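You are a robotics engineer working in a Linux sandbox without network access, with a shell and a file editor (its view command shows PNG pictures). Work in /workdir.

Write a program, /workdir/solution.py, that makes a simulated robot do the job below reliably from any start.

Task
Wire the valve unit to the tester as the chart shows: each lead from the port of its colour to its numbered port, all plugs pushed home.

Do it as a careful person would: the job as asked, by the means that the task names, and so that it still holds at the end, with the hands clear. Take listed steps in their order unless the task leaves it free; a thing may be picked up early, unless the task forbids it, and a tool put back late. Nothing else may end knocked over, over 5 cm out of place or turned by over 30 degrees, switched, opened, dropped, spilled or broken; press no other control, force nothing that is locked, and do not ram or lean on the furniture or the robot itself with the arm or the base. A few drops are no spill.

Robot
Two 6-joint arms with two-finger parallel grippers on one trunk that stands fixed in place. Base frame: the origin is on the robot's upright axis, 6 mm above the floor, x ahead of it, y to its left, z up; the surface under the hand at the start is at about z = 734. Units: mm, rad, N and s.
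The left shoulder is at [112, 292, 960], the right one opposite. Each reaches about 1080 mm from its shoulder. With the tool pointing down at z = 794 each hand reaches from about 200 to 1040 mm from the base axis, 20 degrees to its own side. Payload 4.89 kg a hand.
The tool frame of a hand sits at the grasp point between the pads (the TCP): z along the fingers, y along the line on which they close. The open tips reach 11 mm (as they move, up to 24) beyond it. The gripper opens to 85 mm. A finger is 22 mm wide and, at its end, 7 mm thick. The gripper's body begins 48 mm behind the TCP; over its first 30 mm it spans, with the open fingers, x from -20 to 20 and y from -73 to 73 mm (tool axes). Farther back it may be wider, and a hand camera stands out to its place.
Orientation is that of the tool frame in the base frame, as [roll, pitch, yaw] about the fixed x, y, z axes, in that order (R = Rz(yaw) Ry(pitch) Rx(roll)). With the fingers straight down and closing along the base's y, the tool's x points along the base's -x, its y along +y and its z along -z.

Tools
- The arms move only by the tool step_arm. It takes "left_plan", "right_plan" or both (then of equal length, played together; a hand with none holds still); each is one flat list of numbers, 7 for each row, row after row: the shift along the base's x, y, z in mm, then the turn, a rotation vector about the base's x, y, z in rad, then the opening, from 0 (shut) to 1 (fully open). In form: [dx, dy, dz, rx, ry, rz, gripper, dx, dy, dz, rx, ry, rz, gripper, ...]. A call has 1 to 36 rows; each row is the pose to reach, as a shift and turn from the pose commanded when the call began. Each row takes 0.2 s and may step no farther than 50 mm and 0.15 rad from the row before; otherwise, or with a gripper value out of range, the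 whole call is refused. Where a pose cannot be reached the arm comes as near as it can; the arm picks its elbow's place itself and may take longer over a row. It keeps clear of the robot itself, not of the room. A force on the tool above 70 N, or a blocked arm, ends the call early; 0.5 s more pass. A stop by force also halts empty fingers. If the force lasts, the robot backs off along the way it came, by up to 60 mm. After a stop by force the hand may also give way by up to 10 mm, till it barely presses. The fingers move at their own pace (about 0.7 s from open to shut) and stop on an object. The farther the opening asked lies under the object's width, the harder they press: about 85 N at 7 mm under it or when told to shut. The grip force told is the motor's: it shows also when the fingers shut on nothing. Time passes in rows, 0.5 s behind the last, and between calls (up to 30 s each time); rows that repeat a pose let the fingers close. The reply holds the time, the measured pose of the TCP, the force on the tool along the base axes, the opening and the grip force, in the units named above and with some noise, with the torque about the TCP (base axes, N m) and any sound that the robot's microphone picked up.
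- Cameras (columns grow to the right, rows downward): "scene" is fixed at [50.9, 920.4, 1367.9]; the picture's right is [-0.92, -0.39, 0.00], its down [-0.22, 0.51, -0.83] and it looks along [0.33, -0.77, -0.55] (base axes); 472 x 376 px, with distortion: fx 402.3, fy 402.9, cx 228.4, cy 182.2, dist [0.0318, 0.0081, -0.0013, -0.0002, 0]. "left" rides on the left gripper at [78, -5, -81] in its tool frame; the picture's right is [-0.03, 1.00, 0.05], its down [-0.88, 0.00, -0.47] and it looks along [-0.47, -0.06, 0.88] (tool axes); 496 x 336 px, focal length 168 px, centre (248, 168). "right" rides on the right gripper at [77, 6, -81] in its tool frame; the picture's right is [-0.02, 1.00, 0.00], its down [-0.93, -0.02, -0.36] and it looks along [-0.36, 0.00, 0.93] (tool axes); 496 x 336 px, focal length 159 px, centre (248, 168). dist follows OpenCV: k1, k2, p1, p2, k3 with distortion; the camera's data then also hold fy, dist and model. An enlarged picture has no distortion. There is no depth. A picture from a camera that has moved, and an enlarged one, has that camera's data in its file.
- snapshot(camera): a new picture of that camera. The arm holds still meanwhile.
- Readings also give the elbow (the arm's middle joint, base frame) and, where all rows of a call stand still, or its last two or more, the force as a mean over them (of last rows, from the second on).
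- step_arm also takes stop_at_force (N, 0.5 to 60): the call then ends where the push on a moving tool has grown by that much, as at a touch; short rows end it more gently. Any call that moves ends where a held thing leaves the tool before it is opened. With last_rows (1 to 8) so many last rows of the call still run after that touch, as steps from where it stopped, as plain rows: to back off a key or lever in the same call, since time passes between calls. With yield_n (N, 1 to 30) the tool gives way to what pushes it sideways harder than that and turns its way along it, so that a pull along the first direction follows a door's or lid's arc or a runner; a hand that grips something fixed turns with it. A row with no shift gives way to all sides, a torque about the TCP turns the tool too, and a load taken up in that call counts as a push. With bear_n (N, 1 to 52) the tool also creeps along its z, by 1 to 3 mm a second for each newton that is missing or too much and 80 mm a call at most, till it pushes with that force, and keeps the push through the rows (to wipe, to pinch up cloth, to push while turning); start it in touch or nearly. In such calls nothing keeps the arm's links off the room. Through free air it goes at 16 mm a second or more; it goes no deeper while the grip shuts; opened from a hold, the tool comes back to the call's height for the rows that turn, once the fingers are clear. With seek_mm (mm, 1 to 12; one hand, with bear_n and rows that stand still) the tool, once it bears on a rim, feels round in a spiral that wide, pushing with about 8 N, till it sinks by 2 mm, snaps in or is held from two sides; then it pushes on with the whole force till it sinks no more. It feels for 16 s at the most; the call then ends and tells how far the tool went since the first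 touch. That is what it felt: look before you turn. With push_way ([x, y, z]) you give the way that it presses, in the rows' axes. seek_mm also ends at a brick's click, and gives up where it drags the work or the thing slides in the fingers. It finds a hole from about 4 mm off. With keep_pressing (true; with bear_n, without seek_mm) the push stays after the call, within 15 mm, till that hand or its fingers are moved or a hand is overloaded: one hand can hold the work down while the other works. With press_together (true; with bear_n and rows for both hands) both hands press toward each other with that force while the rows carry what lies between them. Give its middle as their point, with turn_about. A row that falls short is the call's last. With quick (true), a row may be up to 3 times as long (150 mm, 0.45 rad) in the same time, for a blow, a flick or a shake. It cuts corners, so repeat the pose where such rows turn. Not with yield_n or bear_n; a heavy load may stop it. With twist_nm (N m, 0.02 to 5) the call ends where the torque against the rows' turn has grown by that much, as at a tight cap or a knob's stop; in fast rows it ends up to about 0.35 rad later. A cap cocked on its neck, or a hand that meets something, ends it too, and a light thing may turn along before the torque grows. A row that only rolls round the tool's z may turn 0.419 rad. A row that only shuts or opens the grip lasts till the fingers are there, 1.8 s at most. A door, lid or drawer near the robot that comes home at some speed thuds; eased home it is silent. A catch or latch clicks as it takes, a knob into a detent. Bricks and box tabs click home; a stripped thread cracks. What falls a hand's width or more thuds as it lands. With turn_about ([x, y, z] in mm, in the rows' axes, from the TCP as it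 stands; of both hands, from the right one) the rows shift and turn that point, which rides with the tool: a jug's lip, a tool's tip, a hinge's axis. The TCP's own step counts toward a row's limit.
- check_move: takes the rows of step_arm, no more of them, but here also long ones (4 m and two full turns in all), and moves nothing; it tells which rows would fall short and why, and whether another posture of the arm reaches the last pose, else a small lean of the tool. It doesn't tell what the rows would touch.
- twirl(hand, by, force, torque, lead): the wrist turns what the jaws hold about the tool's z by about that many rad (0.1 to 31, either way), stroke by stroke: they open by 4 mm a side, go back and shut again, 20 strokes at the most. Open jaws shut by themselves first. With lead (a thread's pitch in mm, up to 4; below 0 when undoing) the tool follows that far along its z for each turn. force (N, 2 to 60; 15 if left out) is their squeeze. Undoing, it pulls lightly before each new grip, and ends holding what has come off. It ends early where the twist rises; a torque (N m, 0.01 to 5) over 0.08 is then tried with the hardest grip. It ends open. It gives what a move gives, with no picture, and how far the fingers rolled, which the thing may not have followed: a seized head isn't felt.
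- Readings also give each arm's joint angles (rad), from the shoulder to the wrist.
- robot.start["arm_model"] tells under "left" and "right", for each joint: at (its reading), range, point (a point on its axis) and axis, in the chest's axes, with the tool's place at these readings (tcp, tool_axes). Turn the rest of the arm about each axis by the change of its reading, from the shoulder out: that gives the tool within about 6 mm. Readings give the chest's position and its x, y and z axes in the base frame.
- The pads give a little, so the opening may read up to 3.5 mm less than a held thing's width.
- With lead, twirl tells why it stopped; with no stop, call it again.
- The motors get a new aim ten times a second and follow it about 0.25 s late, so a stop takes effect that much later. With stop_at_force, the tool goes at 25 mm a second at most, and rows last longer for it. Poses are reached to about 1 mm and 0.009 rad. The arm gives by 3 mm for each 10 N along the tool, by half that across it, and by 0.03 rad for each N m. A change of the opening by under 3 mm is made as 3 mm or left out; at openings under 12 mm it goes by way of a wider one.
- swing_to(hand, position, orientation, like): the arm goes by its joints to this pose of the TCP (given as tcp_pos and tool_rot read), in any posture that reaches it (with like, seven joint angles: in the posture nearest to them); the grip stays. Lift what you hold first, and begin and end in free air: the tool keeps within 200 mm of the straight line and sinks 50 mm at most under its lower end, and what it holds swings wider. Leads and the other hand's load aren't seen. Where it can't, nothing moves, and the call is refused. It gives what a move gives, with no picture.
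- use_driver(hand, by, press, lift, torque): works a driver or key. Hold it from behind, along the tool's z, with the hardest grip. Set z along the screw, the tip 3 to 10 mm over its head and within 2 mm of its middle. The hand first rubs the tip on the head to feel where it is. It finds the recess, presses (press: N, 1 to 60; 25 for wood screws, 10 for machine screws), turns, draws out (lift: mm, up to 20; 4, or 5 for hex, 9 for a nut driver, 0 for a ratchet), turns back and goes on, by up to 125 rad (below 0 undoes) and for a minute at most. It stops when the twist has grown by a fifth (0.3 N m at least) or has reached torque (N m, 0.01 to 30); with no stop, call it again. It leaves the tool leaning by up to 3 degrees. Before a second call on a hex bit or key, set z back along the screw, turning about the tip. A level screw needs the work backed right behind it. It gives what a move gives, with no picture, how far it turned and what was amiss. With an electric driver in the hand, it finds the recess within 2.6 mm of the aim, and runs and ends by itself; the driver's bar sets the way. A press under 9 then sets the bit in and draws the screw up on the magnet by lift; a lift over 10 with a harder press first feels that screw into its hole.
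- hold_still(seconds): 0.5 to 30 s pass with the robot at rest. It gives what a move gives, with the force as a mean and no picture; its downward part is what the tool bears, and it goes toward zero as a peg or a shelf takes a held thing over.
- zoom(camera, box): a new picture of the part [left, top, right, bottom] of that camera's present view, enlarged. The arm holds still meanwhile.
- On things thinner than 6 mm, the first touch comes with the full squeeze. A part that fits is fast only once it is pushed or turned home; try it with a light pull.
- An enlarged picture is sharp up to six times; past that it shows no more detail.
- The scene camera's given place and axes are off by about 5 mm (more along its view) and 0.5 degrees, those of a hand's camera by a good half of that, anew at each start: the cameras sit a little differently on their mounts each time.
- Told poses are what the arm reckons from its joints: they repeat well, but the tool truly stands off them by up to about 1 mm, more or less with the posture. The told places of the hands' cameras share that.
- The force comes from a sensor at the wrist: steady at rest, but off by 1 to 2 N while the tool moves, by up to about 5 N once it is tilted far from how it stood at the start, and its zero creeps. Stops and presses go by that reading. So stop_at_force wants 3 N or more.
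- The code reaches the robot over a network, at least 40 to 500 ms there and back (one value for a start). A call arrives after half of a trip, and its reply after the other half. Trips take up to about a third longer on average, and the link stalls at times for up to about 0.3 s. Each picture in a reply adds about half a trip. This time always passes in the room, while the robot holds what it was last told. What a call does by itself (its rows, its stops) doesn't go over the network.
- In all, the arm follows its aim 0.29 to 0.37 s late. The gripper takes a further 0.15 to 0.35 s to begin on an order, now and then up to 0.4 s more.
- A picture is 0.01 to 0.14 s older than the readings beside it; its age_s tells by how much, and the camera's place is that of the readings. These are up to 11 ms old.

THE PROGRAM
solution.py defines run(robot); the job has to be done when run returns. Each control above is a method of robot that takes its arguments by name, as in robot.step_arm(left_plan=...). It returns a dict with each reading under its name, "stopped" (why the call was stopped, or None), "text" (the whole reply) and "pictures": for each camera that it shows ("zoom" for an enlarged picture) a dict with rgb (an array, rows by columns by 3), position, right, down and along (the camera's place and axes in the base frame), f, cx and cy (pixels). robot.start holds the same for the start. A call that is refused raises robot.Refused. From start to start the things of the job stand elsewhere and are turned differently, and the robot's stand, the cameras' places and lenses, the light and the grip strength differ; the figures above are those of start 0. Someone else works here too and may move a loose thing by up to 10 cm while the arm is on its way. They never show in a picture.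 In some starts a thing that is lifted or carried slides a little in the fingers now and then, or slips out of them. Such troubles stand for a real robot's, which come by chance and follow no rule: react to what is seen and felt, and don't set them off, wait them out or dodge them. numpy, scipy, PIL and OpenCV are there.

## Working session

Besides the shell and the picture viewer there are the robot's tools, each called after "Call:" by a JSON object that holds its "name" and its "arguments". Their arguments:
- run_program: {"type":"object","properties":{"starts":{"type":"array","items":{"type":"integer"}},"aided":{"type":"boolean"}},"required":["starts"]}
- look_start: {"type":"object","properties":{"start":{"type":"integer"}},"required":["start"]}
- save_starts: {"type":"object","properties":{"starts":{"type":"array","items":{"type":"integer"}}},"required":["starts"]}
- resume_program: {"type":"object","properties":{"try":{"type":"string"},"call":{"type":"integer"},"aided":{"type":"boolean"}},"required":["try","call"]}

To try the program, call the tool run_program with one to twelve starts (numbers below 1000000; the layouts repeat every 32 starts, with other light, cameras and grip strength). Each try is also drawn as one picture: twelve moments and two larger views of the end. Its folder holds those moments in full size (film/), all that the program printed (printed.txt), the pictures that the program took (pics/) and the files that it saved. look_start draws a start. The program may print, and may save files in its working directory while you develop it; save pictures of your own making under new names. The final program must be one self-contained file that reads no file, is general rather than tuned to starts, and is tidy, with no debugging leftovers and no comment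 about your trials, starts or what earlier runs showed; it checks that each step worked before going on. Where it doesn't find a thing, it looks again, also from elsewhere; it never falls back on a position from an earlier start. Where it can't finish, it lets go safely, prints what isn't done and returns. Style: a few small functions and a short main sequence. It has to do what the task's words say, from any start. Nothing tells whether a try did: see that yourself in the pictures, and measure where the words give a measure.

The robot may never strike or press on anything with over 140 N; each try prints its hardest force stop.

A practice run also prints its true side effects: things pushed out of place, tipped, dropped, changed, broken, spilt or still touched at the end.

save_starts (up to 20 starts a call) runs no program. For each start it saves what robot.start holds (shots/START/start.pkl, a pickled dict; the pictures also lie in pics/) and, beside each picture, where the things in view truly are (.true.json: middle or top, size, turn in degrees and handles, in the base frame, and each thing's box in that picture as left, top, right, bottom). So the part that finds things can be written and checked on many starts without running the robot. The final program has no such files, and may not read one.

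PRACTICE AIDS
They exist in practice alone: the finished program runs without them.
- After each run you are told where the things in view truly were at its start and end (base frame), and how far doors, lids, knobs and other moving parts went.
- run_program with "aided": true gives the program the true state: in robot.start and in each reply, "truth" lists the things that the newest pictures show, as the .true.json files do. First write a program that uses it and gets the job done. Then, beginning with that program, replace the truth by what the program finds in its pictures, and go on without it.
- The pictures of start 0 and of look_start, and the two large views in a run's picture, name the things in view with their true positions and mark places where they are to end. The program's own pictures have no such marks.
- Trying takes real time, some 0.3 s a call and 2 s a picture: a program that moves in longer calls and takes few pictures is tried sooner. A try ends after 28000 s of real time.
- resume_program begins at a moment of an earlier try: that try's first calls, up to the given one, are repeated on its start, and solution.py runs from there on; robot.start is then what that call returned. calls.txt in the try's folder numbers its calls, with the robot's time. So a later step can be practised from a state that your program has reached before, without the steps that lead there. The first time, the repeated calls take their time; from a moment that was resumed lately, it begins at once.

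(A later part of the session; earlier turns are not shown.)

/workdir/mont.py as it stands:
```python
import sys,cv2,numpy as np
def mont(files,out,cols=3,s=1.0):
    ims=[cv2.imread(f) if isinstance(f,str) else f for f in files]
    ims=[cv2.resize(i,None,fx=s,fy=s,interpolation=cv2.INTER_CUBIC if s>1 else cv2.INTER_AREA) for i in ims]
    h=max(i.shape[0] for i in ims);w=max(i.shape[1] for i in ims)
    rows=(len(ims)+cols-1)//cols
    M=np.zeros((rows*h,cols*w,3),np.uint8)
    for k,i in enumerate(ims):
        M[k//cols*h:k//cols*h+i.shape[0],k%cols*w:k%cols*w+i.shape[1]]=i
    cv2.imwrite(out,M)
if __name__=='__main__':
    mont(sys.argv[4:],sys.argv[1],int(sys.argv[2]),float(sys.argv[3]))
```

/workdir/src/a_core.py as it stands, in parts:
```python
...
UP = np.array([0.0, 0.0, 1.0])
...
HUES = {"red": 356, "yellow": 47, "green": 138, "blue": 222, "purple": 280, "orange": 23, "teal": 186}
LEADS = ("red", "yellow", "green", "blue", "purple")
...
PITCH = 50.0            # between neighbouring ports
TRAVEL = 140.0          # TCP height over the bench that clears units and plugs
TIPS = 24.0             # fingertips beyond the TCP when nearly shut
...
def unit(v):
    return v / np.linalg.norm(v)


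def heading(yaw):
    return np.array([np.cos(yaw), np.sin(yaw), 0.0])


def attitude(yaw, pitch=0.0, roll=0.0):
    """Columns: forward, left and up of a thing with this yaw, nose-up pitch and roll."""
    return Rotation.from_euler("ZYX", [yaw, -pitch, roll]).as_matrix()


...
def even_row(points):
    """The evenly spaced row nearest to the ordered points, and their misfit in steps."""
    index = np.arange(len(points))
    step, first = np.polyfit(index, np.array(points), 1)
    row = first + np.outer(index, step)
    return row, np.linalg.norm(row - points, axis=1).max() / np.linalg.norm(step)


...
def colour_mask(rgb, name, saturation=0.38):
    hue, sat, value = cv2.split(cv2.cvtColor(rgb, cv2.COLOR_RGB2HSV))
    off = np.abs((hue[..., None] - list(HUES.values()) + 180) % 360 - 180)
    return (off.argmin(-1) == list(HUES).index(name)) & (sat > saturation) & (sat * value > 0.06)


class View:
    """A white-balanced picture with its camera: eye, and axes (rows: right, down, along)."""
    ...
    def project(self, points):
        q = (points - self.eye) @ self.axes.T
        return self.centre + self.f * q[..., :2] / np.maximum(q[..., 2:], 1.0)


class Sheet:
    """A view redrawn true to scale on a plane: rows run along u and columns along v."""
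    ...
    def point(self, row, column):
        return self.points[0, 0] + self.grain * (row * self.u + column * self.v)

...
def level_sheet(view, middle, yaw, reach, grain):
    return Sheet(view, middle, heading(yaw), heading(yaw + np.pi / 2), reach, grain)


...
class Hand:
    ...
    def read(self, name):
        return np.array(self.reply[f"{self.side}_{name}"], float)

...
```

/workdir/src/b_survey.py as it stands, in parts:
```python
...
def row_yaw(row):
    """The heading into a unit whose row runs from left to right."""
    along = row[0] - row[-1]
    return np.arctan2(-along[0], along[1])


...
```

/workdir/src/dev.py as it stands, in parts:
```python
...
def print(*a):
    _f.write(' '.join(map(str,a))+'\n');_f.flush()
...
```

```bash
cd /workdir; for r in $(ls -d runs/* | tail -8); do echo $r; grep -v '^  #' $r/log.txt; grep -E "reach|stopped" $r/log.txt | cut -c1-280; done
```

```text
runs/007_start0
tester [566.91 368.63 820.  ] [0.96 0.97 1.08] [0.99 0.96 1.06]
labels [533.39 459.52 821.07 535.24 409.68 820.74 537.07 359.71 820.74 539.11 309.51 820.   540.91 259.63 820.  ] 0.0375672712506143
caps [0 3 1 2 4] [556.06 121.99 814.49 557.56  71.66 815.59 559.27  21.82 814.71 558.78 -28.35 809.48 560.58 -78.58 809.25] 0.02254845501701927
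runs/007_start1
tester [902.97 239.54 820.  ] [1.02 0.99 1.  ] [0.98 0.97 1.05]
labels [883.93 339.7  836.96 880.38 290.17 836.09 876.49 240.2  836.73 872.77 190.64 836.83 869.16 140.58 836.06] -0.07405989645380162
caps [0 3 1 2 4] [ 875.82   -0.99  823.6   871.7   -51.3   825.23  867.61 -101.28  826.44  862.15 -150.95  821.35  857.83 -200.34  823.01] -0.08997983328180321
  #25 37.5 r [862.2, -60.7, 996.5] [3.138, 0.005, 3.072] [-0.2, 0.0, 0.8] 85.1 0.0  {'right hand out of reach, approached as far as the arm can': 'row 9 (row 9: joint 3 at its end (1 is at the shoulder); short by 24.0 mm and 0.0 rad)'}
runs/007_start2
tester [626.62 162.98 820.  ] [0.92 0.99 1.11] [0.93 0.99 1.09]
labels [603.23 263.93 832.04 600.76 214.16 832.32 598.99 164.35 831.75 596.74 114.18 831.22 594.51  64.34 831.36] -0.04364884034959325
caps [0 3 1 2 4] [ 605.6   -76.15  823.49  603.01 -126.8   826.01  600.59 -176.71  826.27  596.2  -226.6   822.79  593.89 -275.94  823.85] -0.058550032948013
runs/007_start3
tester [722.15 225.76 820.  ] [1.01 0.99 1.  ] [0.97 0.99 1.04]
labels [701.84 326.03 827.85 698.86 275.87 827.72 695.51 226.08 827.96 692.55 176.16 827.57 689.44 126.15 827.41] -0.0619656954704158
caps [0 3 1 2 4] [ 699.89  -16.26  818.43  696.64  -66.86  820.69  694.08 -116.89  820.17  689.71 -167.    814.88  686.83 -216.61  815.99] -0.06511307932486173
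runs/007_start5
tester [683.75 315.97 820.  ] [0.99 1.   1.01] [1.09 0.99 0.93]
labels [655.29 417.37 829.23 655.61 367.03 829.31 656.19 316.94 829.91 656.76 267.07 830.87 656.87 217.41 831.96] 0.00791777362559704
caps [0 3 1 2 4] [ 672.53   82.48  818.43  672.67   31.96  820.45  673.06  -18.02  821.33  671.57  -67.99  817.05  672.13 -117.67  817.25] -0.0020294740337567403
runs/007_start6
tester [881.48 274.97 820.  ] [1.   0.99 1.01] [1.   0.98 1.02]
labels [870.2  360.28 814.84 874.15 310.12 815.88 878.51 260.45 816.51 882.96 210.66 816.56 887.24 161.   817.3 ] 0.08530219301117938
caps [0 3 1 2 4] [ 910.97   23.94  814.73  916.23  -25.74  813.55  919.29  -75.95  816.71  923.99 -126.93  807.8   930.36 -179.06  804.33] 0.09521069007101117
  #25 31.9 r [860.8, -51.4, 990.7] [-3.138, 0.007, -3.077] [-0.2, 0.1, 0.1] 85.1 0.1  {'right hand out of reach, approached as far as the arm can': 'row 8 (row 8: joint 3 at its end (1 is at the shoulder); short by 37.0 mm and 0.017 rad)'}
  #27 33.2 r [871.1, -66.8, 987.3] [3.136, 0.01, -3.068] [-0.2, 0.5, -0.5] 85.1 0.1  {'right hand out of reach, approached as far as the arm can': 'row 1 (row 1: joint 3 at its end (1 is at the shoulder); short by 20.0 mm and 0.0 rad)'}
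runs/007_start7
tester [633.01 238.59 820.  ] [0.95 0.96 1.09] [0.99 0.97 1.05]
labels [612.53 335.91 820.22 610.22 285.97 819.82 607.81 236.15 819.92 605.35 186.2  820.48 602.79 136.5  820.58] -0.048805722747794156
caps [0 3 1 2 4] [ 605.88   -5.85  811.36  602.81  -56.02  812.25  599.64 -105.58  812.39  594.5  -155.44  807.3   591.57 -204.95  807.73] -0.07175281649483006
runs/007_start8
tester [888.46 268.13 820.  ] [1.06 0.95 1.01] [1.01 0.95 1.05]
labels [895.77 338.18 820.7  891.1  288.77 819.8  886.27 238.94 819.5  881.16 189.46 819.43 876.19 139.8  819.17] -0.09837205278318073
caps [0 3 1 2 4] [ 875.76   -3.34  811.36  870.38  -53.78  813.48  865.62 -103.69  813.29  858.64 -153.42  808.76  853.93 -203.67  808.8 ] -0.10853567934813248
  #25 32.4 r [864.8, -53.8, 981.0] [-3.141, 0.003, 3.049] [-0.4, 0.0, 0.4] 85.1 0.1  {'right hand out of reach, approached as far as the arm can': 'row 9 (row 9: joint 3 at its end (1 is at the shoulder); short by 17.0 mm and 0.0 rad)'}
```

```bash
cd /workdir; cat > off.py <<'E'
import pickle,glob,sys,os
for f in sorted(glob.glob('src/[a-e]_*.py')): exec(open(f).read())
from mont import mont
np.set_printoptions(precision=2,suppress=True,linewidth=200)
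def bgr(x): return np.ascontiguousarray((np.clip(x,0,1)*255).astype(np.uint8)[...,::-1])
def zooms(r):
    log=pickle.load(open(r+'/rec.pkl','rb'))
    return [(i,k['camera'],x['pictures']['zoom']) for i,(n,k,x) in enumerate(log) if n=='zoom'],log
Z3=np.zeros(3)
E
cat > o1.py <<'E'
from off import *
ims=[];ch=[]
for r in sorted(glob.glob('runs/007_*')):
    Zs,log=zooms(r); pt,yaw,pv,y2,mid,gl,gr=pickle.load(open(r+'/g.pkl','rb'))
    for k,P,y in ((4,pt,yaw),(5,pt,yaw),(14,pv,y2),(15,pv,y2)):
        v=View(Zs[k][2],gl if k<12 else gr,Z3,Z3)
        s=Sheet(v,P[2],-UP,-heading(y+np.pi/2),(22,120),0.5); ims.append(bgr(s.rgb))
    ch.append(bgr(View(Zs[-2][2],gr,Z3,Z3).rgb))
mont(ims,'v/a.png',4,1); mont(ch,'v/b.png',4,0.7)
E
python3 o1.py
```

```text
(no output)
```

View /workdir/v/a.png

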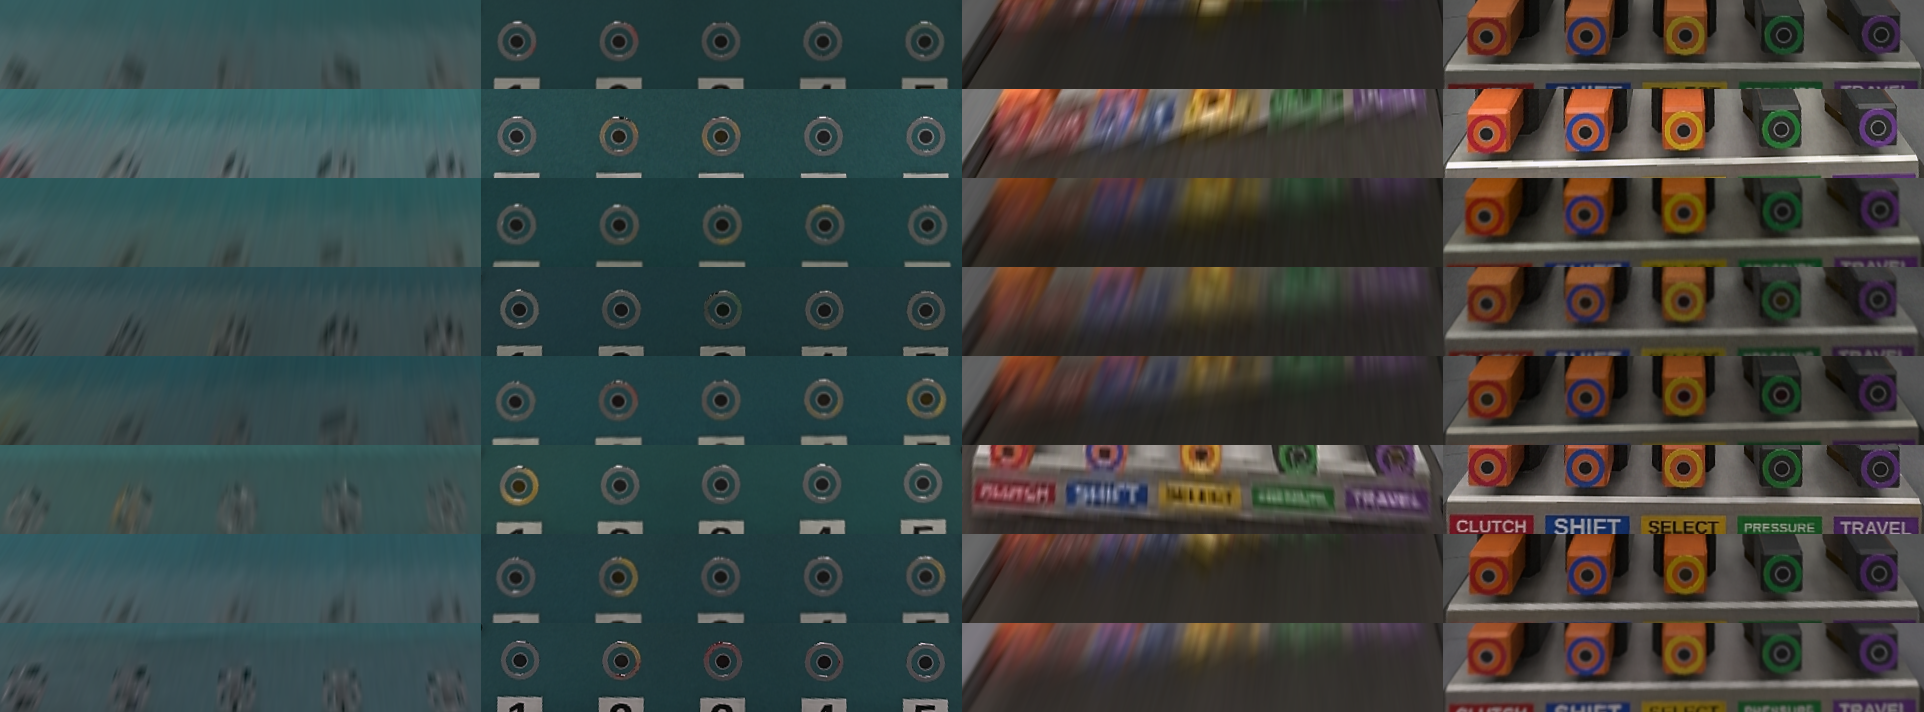

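View /workdir/v/b.png

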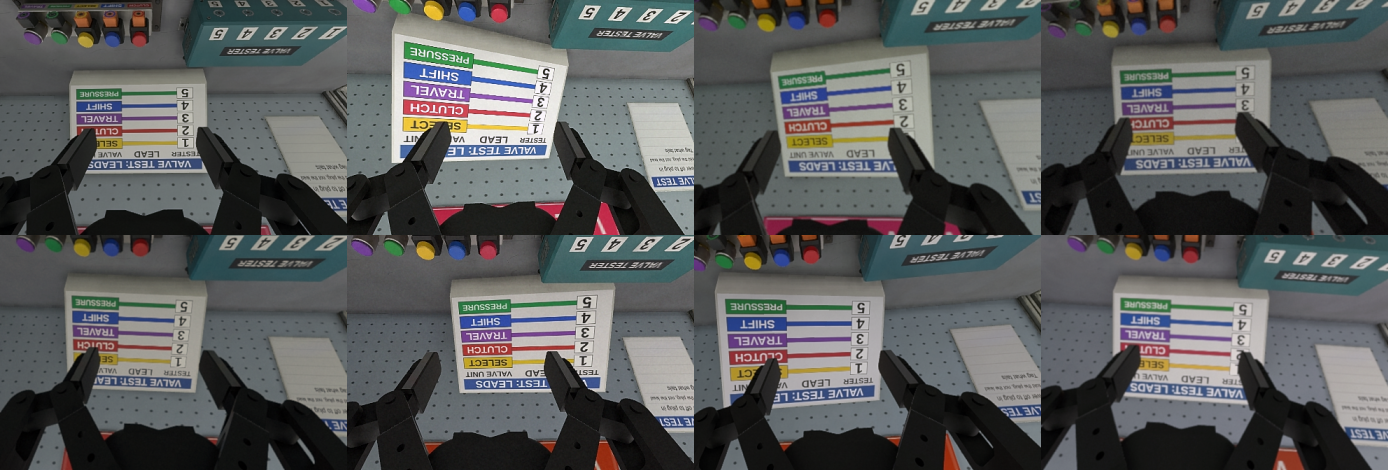

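```bash
cd /workdir; cat >> src/b_survey.py <<'E'
def see_socket(view, near, yaw, search=10.0):
    """The middle of the concentric rings of a socket near a point on a unit's face, or None."""
    sheet = Sheet(view, near, UP, heading(yaw + np.pi / 2), (search + 12, search + 12), 0.25)
    smooth = cv2.GaussianBlur(np.sqrt(sheet.rgb), (0, 0), 1.0)
    slope = np.gradient(smooth, axis=0) + 1j * np.gradient(smooth, axis=1)
    edges = (slope ** 2).sum(-1)
    edges /= np.abs(edges) + 0.25 * np.percentile(np.abs(edges), 90) + 1e-9
    offsets = np.arange(-12, 12.1, 0.25)
    offsets = offsets[:, None] + 1j * offsets
    rings = sum(np.exp(-2 * (np.abs(offsets) - r) ** 2) / r for r in SOCKET_RADII)
    kernel = rings * np.exp(2j * np.angle(offsets)) / rings.sum()
    score = sum(cv2.matchTemplate(part(edges).astype(np.float32), part(kernel).astype(np.float32), cv2.TM_CCORR)
                for part in (np.real, np.imag))
    if score.max() < 0.25:
        return None
    return sheet.point(*np.add(ndimage.center_of_mass(np.maximum(score - 0.85 * score.max(), 0)), 48))


def fit_sockets(sightings, guess):
    """The sockets' places and the error of the camera's mount (shift, turn) that best explain the sightings."""
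    def misses(x):
        shift, turn, ports = x[:3], Rotation.from_rotvec(x[3:6]).as_matrix(), x[6:].reshape(-1, 3)
        off = [np.cross(turn @ (view.axes @ (ports[i] - view.eye) - shift), unit(view.axes @ (seen - view.eye)))
               for view, i, seen in sightings]
        return np.r_[np.ravel(off) / 0.2, shift / 3.0, x[3:6] / 0.005]

    fit = least_squares(misses, np.r_[np.zeros(6), guess.ravel()], loss="soft_l1", x_scale="jac")
    return fit.x[6:].reshape(-1, 3), fit.x[:3], fit.x[3:6], 0.2 * np.percentile(np.abs(fit.fun), 90)


E
sed -i 's/^TRAVEL = /SOCKET_RADII = (3.4, 7.0, 9.7)\nTRAVEL = /' src/a_core.py
cat > o1.py <<'E'
from off import *
for r in sorted(glob.glob('runs/007_*')):
    Zs,log=zooms(r); pt,yaw,pv,y2,mid,gl,gr=pickle.load(open(r+'/g.pkl','rb'))
    z0=np.mean([t['foot_top_z'][0]+t['foot_top_z'][1] for t in log[0][2]['truth'] if 'plug' in t['name']])/2-7.5
    out=[]
    for k0,P,y,g in ((5,pt,yaw,gl),(15,pv,y2,gr)):
        S=[];cnt=[]
        for k in range(k0,k0+7):
            v=View(Zs[k][2],g,Z3,Z3);n=0
            for i in range(5):
                q=see_socket(v,P[i],y)
                if q is not None: S.append((v,i,q));n+=1
            cnt.append(n)
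        ports,sh,tu,e=fit_sockets(S,P)
        row,m=even_row(ports)
        print(r[-6:],cnt,'shift',sh,'turn',tu*1000,'err %.2f even %.2f'%(e,m*50),'pitch %.2f'%np.linalg.norm(row[1]-row[0]),'h',row[[0,4],2]-z0,'yaw %.3f'%row_yaw(row),'moved',(row[2]-P[2])@attitude(y))
        out.append((row,sh,tu))
    print('    valve rel',(out[1][0][0]-out[0][0][4])@attitude(row_yaw(out[0][0])))
    pickle.dump((out,z0),open(r+'/cal.pkl','wb'))
E
time python3 o1.py
```

```text
start0 [5, 5, 5, 5, 5, 1, 1] shift [-2.49 -3.08 -0.37] turn [0.33 1.36 0.17] err 0.19 even 0.17 pitch 50.02 h [56.09 56.04] yaw 0.037 moved [-5.76 -2.56  2.42]
start0 [5, 5, 5, 5, 5, 1, 1] shift [-2.89  2.42 -0.26] turn [-5.32  2.78  4.59] err 0.22 even 0.11 pitch 50.05 h [56.74 56.01] yaw 0.038 moved [ 3.36 -4.51  2.97]
    valve rel [  -0.88 -139.78    0.7 ]
start1 [5, 5, 5, 5, 5, 2, 1] shift [-0.04  0.15  4.79] turn [-0.29 -1.16 -1.62] err 0.09 even 0.08 pitch 50.01 h [55.95 55.14] yaw -0.074 moved [-0.14  0.61 -1.18]
start1 [5, 5, 5, 5, 5, 1, 1] shift [-0.29 -1.81 -2.08] turn [ 1.66 -8.64 -1.39] err 0.13 even 0.10 pitch 49.96 h [55.25 54.61] yaw -0.072 moved [ 0.82  1.49 -1.6 ]
    valve rel [  -2.42 -139.8     0.11]
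start2 [5, 5, 5, 5, 5, 1, 1] shift [ 2.8  -1.32  3.74] turn [-0.44  0.48  1.02] err 0.22 even 0.03 pitch 49.98 h [56.73 56.45] yaw -0.042 moved [-2.88  2.48 -0.16]
start2 [5, 5, 5, 5, 5, 1, 1] shift [ 1.54 -2.42  1.62] turn [-2.71 -3.99 -1.29] err 0.14 even 0.17 pitch 50.05 h [55.87 56.42] yaw -0.045 moved [ 1.16  2.31 -0.59]
    valve rel [   0.84 -140.24   -0.58]
start3 [5, 5, 5, 5, 5, 1, 1] shift [-1.64  2.66  1.12] turn [-2.64 -1.02  6.84] err 0.11 even 0.05 pitch 50.06 h [56.55 56.66] yaw -0.055 moved [-0.4 -2.   3.8]
start3 [5, 5, 5, 5, 5, 1, 1] shift [ 0.86  2.05 -2.82] turn [-2.32  1.04 -0.88] err 0.16 even 0.08 pitch 50.07 h [57.01 56.62] yaw -0.052 moved [2.98 0.42 4.26]
    valve rel [   1.18 -139.64    0.35]
start5 [5, 5, 5, 5, 5, 1, 1] shift [-1.53 -2.59  3.58] turn [ 0.36 -9.49 -3.3 ] err 0.12 even 0.07 pitch 49.94 h [56.24 55.99] yaw 0.011 moved [-4.28  1.02  0.21]
start5 [5, 5, 5, 5, 5, 1, 1] shift [-3.63 -0.21 -1.45] turn [ 1.42 -0.78 -2.49] err 0.11 even 0.08 pitch 49.98 h [55.74 56.26] yaw 0.007 moved [ 2.77 -3.75 -0.25]
    valve rel [   1.14 -139.66   -0.25]
start6 [5, 5, 5, 5, 5, 1, 1] shift [ 0.86  0.17 -2.97] turn [-0.3  -3.44 -2.28] err 0.14 even 0.05 pitch 49.95 h [55.55 55.85] yaw 0.087 moved [-3.82  1.88  6.23]
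start6 [5, 3, 5, 5, 5, 0, 1] shift [1.34 0.1  1.99] turn [ 2.19  4.12 -1.64] err 0.16 even 0.27 pitch 50.05 h [55.67 55.97] yaw 0.086 moved [4.85 0.31 6.65]
    valve rel [   0.59 -140.55   -0.17]
start7 [5, 5, 5, 5, 5, 1, 1] shift [-1.84 -2.21  1.52] turn [-0.05  1.78 -6.72] err 0.18 even 0.06 pitch 50.03 h [56.48 56.77] yaw -0.057 moved [-4.45 -2.13  1.76]
start7 [5, 5, 5, 5, 5, 1, 1] shift [ 2.23  1.52 -0.93] turn [4.91 0.83 7.33] err 0.13 even 0.12 pitch 49.90 h [56.44 56.15] yaw -0.052 moved [5.01 0.6  1.14]
    valve rel [   0.72 -138.4    -0.34]
start8 [5, 5, 4, 5, 5, 1, 2] shift [-1.97 -2.21 -2.56] turn [1.49 3.81 3.13] err 0.20 even 0.05 pitch 50.00 h [56.15 55.87] yaw -0.097 moved [-5.59 -3.41  4.8 ]
start8 [5, 5, 5, 5, 5, 1, 1] shift [-1.37  0.74 -2.59] turn [-3.15 -2.43 -0.16] err 0.17 even 0.09 pitch 49.99 h [56.67 56.53] yaw -0.098 moved [ 1.44 -1.23  5.18]
    valve rel [   0.33 -140.5     0.8 ]
real	0m6.531s
user	0m6.656s
sys	0m0.068s
```

```bash
cd /workdir; cat > o2.py <<'E'
from off import *
ims=[]
COL={'red':(1,0,0),'yellow':(1,1,0),'green':(0,1,0),'blue':(0,0,1),'purple':(1,0,1),'orange':(1,.5,0),'teal':(0,.7,.7)}
for r in sorted(glob.glob('runs/007_*')):
    Zs,log=zooms(r); pt,yaw,pv,y2,mid,gl,gr=pickle.load(open(r+'/g.pkl','rb'))
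    (cl,cr),z0=pickle.load(open(r+'/cal.pkl','rb'))
    for k,g,c,sg in ((12,gl,cl,1),(-1,gr,cr,-1)):
        v=View(Zs[k][2],g,c[1],c[2])
        s=level_sheet(v,mid+attitude(yaw)@(-160,230*sg,8),yaw,(240,340),1.5)
        m=s.rgb*0.6
        o=''
        for n,q in COL.items():
            mk=colour_mask(s.rgb,n); m[mk]=q
            if n in LEADS:
                mk[255:]=0; mk=ndimage.binary_erosion(mk,iterations=2); h=cv2.cvtColor(s.rgb,cv2.COLOR_RGB2HSV)[mk]
                if len(h): o+=' %s %d %.2f %.2f|'%(n[0],np.median((h[:,0]-HUES[n]+180)%360-180),*np.median(h[:,1:],0))
        print(r[-6:],o,np.median(s.rgb[100:250,100:350].reshape(-1,3),0))
        if r[-1] in '0168': ims+=[bgr(s.rgb),bgr(m)]
mont(ims,'v/a.png',4,1)
E
python3 o2.py
```

```text
start0  r 3 0.59 0.62| y 1 0.76 0.79| g 0 0.59 0.51| b 1 0.70 0.59| p -2 0.51 0.56| [0.48 0.48 0.48]
start0  r 3 0.63 0.58| y 1 0.77 0.76| g -2 0.52 0.44| b 2 0.63 0.61| p -1 0.51 0.53| [0.46 0.46 0.46]
start1  r 3 0.59 0.48| y 0 0.70 0.89| g -1 0.63 0.63| b 2 0.73 0.80| p -1 0.54 0.77| [0.53 0.52 0.53]
start1  r 2 0.70 0.68| y 1 0.76 0.87| g -1 0.67 0.61| b 2 0.62 0.83| p -1 0.54 0.71| [0.51 0.5  0.5 ]
start2  r 11 0.65 0.45| y 6 0.90 0.53| g 5 0.70 0.46| b 5 0.72 0.63| p 2 0.52 0.52| [0.43 0.43 0.43]
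start2  r 10 0.73 0.50| y 5 0.86 0.59| g 5 0.68 0.44| b 6 0.74 0.55| p 2 0.53 0.50| [0.41 0.41 0.41]
start3  r 6 0.60 0.58| y 2 0.72 0.54| g 0 0.45 0.44| b 4 0.63 0.57| p 0 0.49 0.53| [0.42 0.42 0.42]
start3  r 6 0.62 0.52| y 1 0.61 0.61| g 1 0.56 0.42| b 4 0.61 0.57| p 0 0.46 0.52| [0.4 0.4 0.4]
start5  r 1 0.69 0.58| y 0 0.66 0.56| g -3 0.65 0.48| b 1 0.71 0.58| p -2 0.51 0.54| [0.43 0.43 0.44]
start5  r 1 0.69 0.55| y 0 0.78 0.73| g -4 0.62 0.49| b 0 0.74 0.57| p -2 0.50 0.57| [0.45 0.44 0.44]
start6  r 5 0.68 0.75| y 1 0.74 0.81| g 0 0.65 0.59| b 3 0.67 0.75| p 0 0.56 0.69| [0.51 0.51 0.51]
start6  r 4 0.69 0.82| y 0 0.74 0.76| g 1 0.64 0.67| b 3 0.69 0.87| p 0 0.51 0.78| [0.57 0.56 0.57]
start7  r 5 0.72 0.72| y 1 0.79 0.76| g 0 0.66 0.56| b 5 0.60 0.77| p -2 0.52 0.65| [0.49 0.49 0.48]
start7  r 4 0.75 0.69| y 1 0.84 0.74| g 0 0.65 0.47| b 4 0.73 0.71| p -2 0.56 0.62| [0.45 0.45 0.45]
start8  r 0 0.57 0.38| y 0 0.73 0.70| g 1 0.60 0.45| b 5 0.62 0.61| p -1 0.51 0.53| [0.46 0.45 0.48]
start8  r 2 0.66 0.64| y 0 0.72 0.70| g 0 0.58 0.48| b 3 0.67 0.66| p 0 0.50 0.61| [0.5  0.49 0.51]
```

View /workdir/v/a.png

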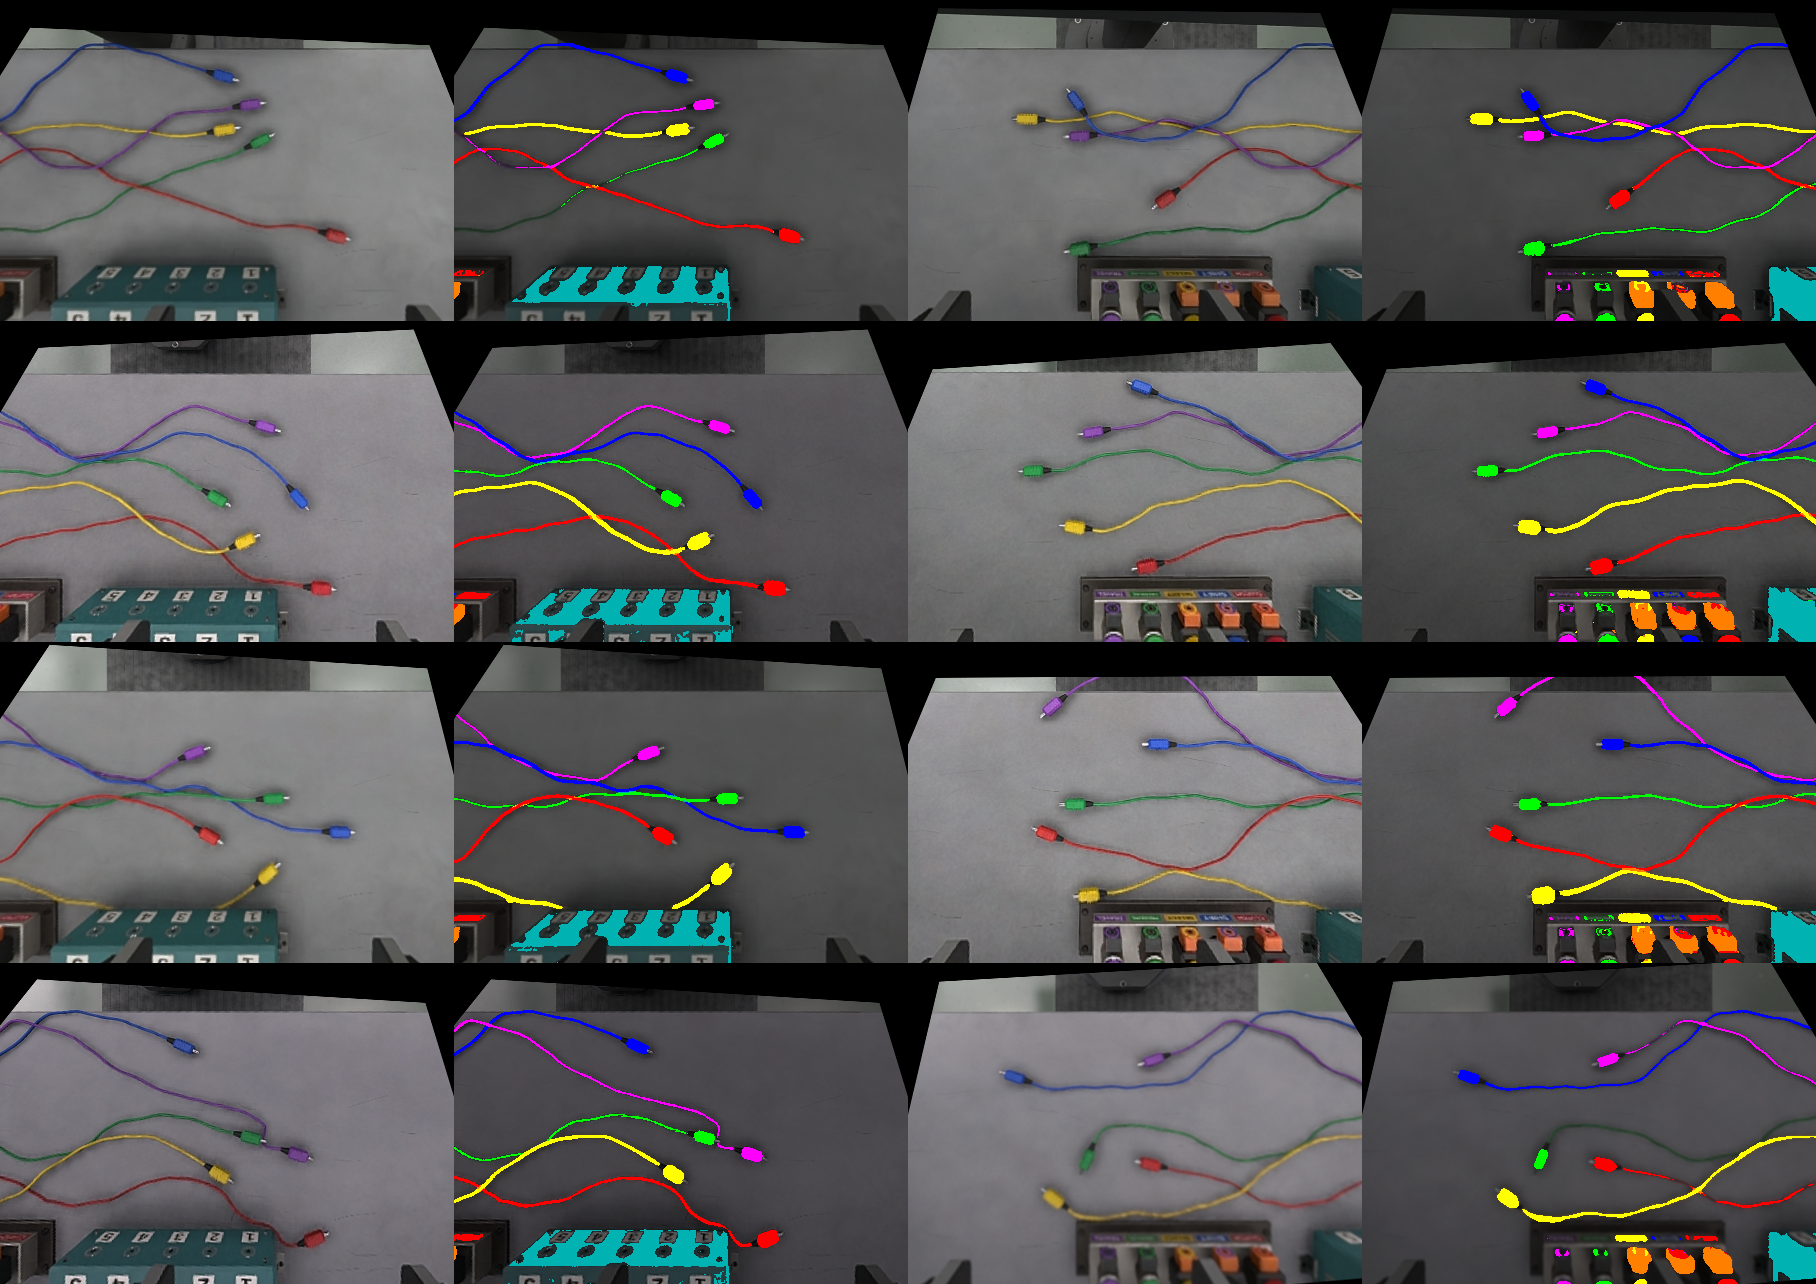

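```bash
cd /workdir; cat > o3.py <<'E'
from off import *
P=pickle.load(open('runs/004_start0/pics.pkl','rb'))[2:]
pt,yaw,pv,y2,mid,gl,gr=pickle.load(open('runs/007_start0/g.pkl','rb'))
(cl,cr),z0=pickle.load(open('runs/007_start0/cal.pkl','rb'))
def octa(x,w,c): return [(x,s*a,t*b) for a,b in ((w,c),(c,w)) for s in (-1,1) for t in (-1,1)]
M=np.array(octa(15,5.8,3.5)+octa(12.5,7.5,4.5)+octa(-12.5,7.5,4.5)+octa(-15,5.8,3.5)+[(25,0,0),(-28,0,2.5)])
ims=[]
for k,dz in ((4,0),(5,0),(7,0),(9,51)):
    v=View(P[k],gr,cr[1],cr[2]); y=np.radians(-53.3)
    c=np.array([432.3,-6.2,742+dz])-5*heading(y)
    im=cv2.resize(bgr(v.rgb),None,fx=2.5,fy=2.5,interpolation=cv2.INTER_CUBIC)
    for p in v.project(c+M@attitude(y).T): cv2.circle(im,tuple(((p+.5)*2.5).astype(int)),2,(255,255,0),-1)
    ims.append(im[:720,500:880])
mont(ims,'v/a.png',4,1)
E
python3 o3.py
```

```text
(no output)
```

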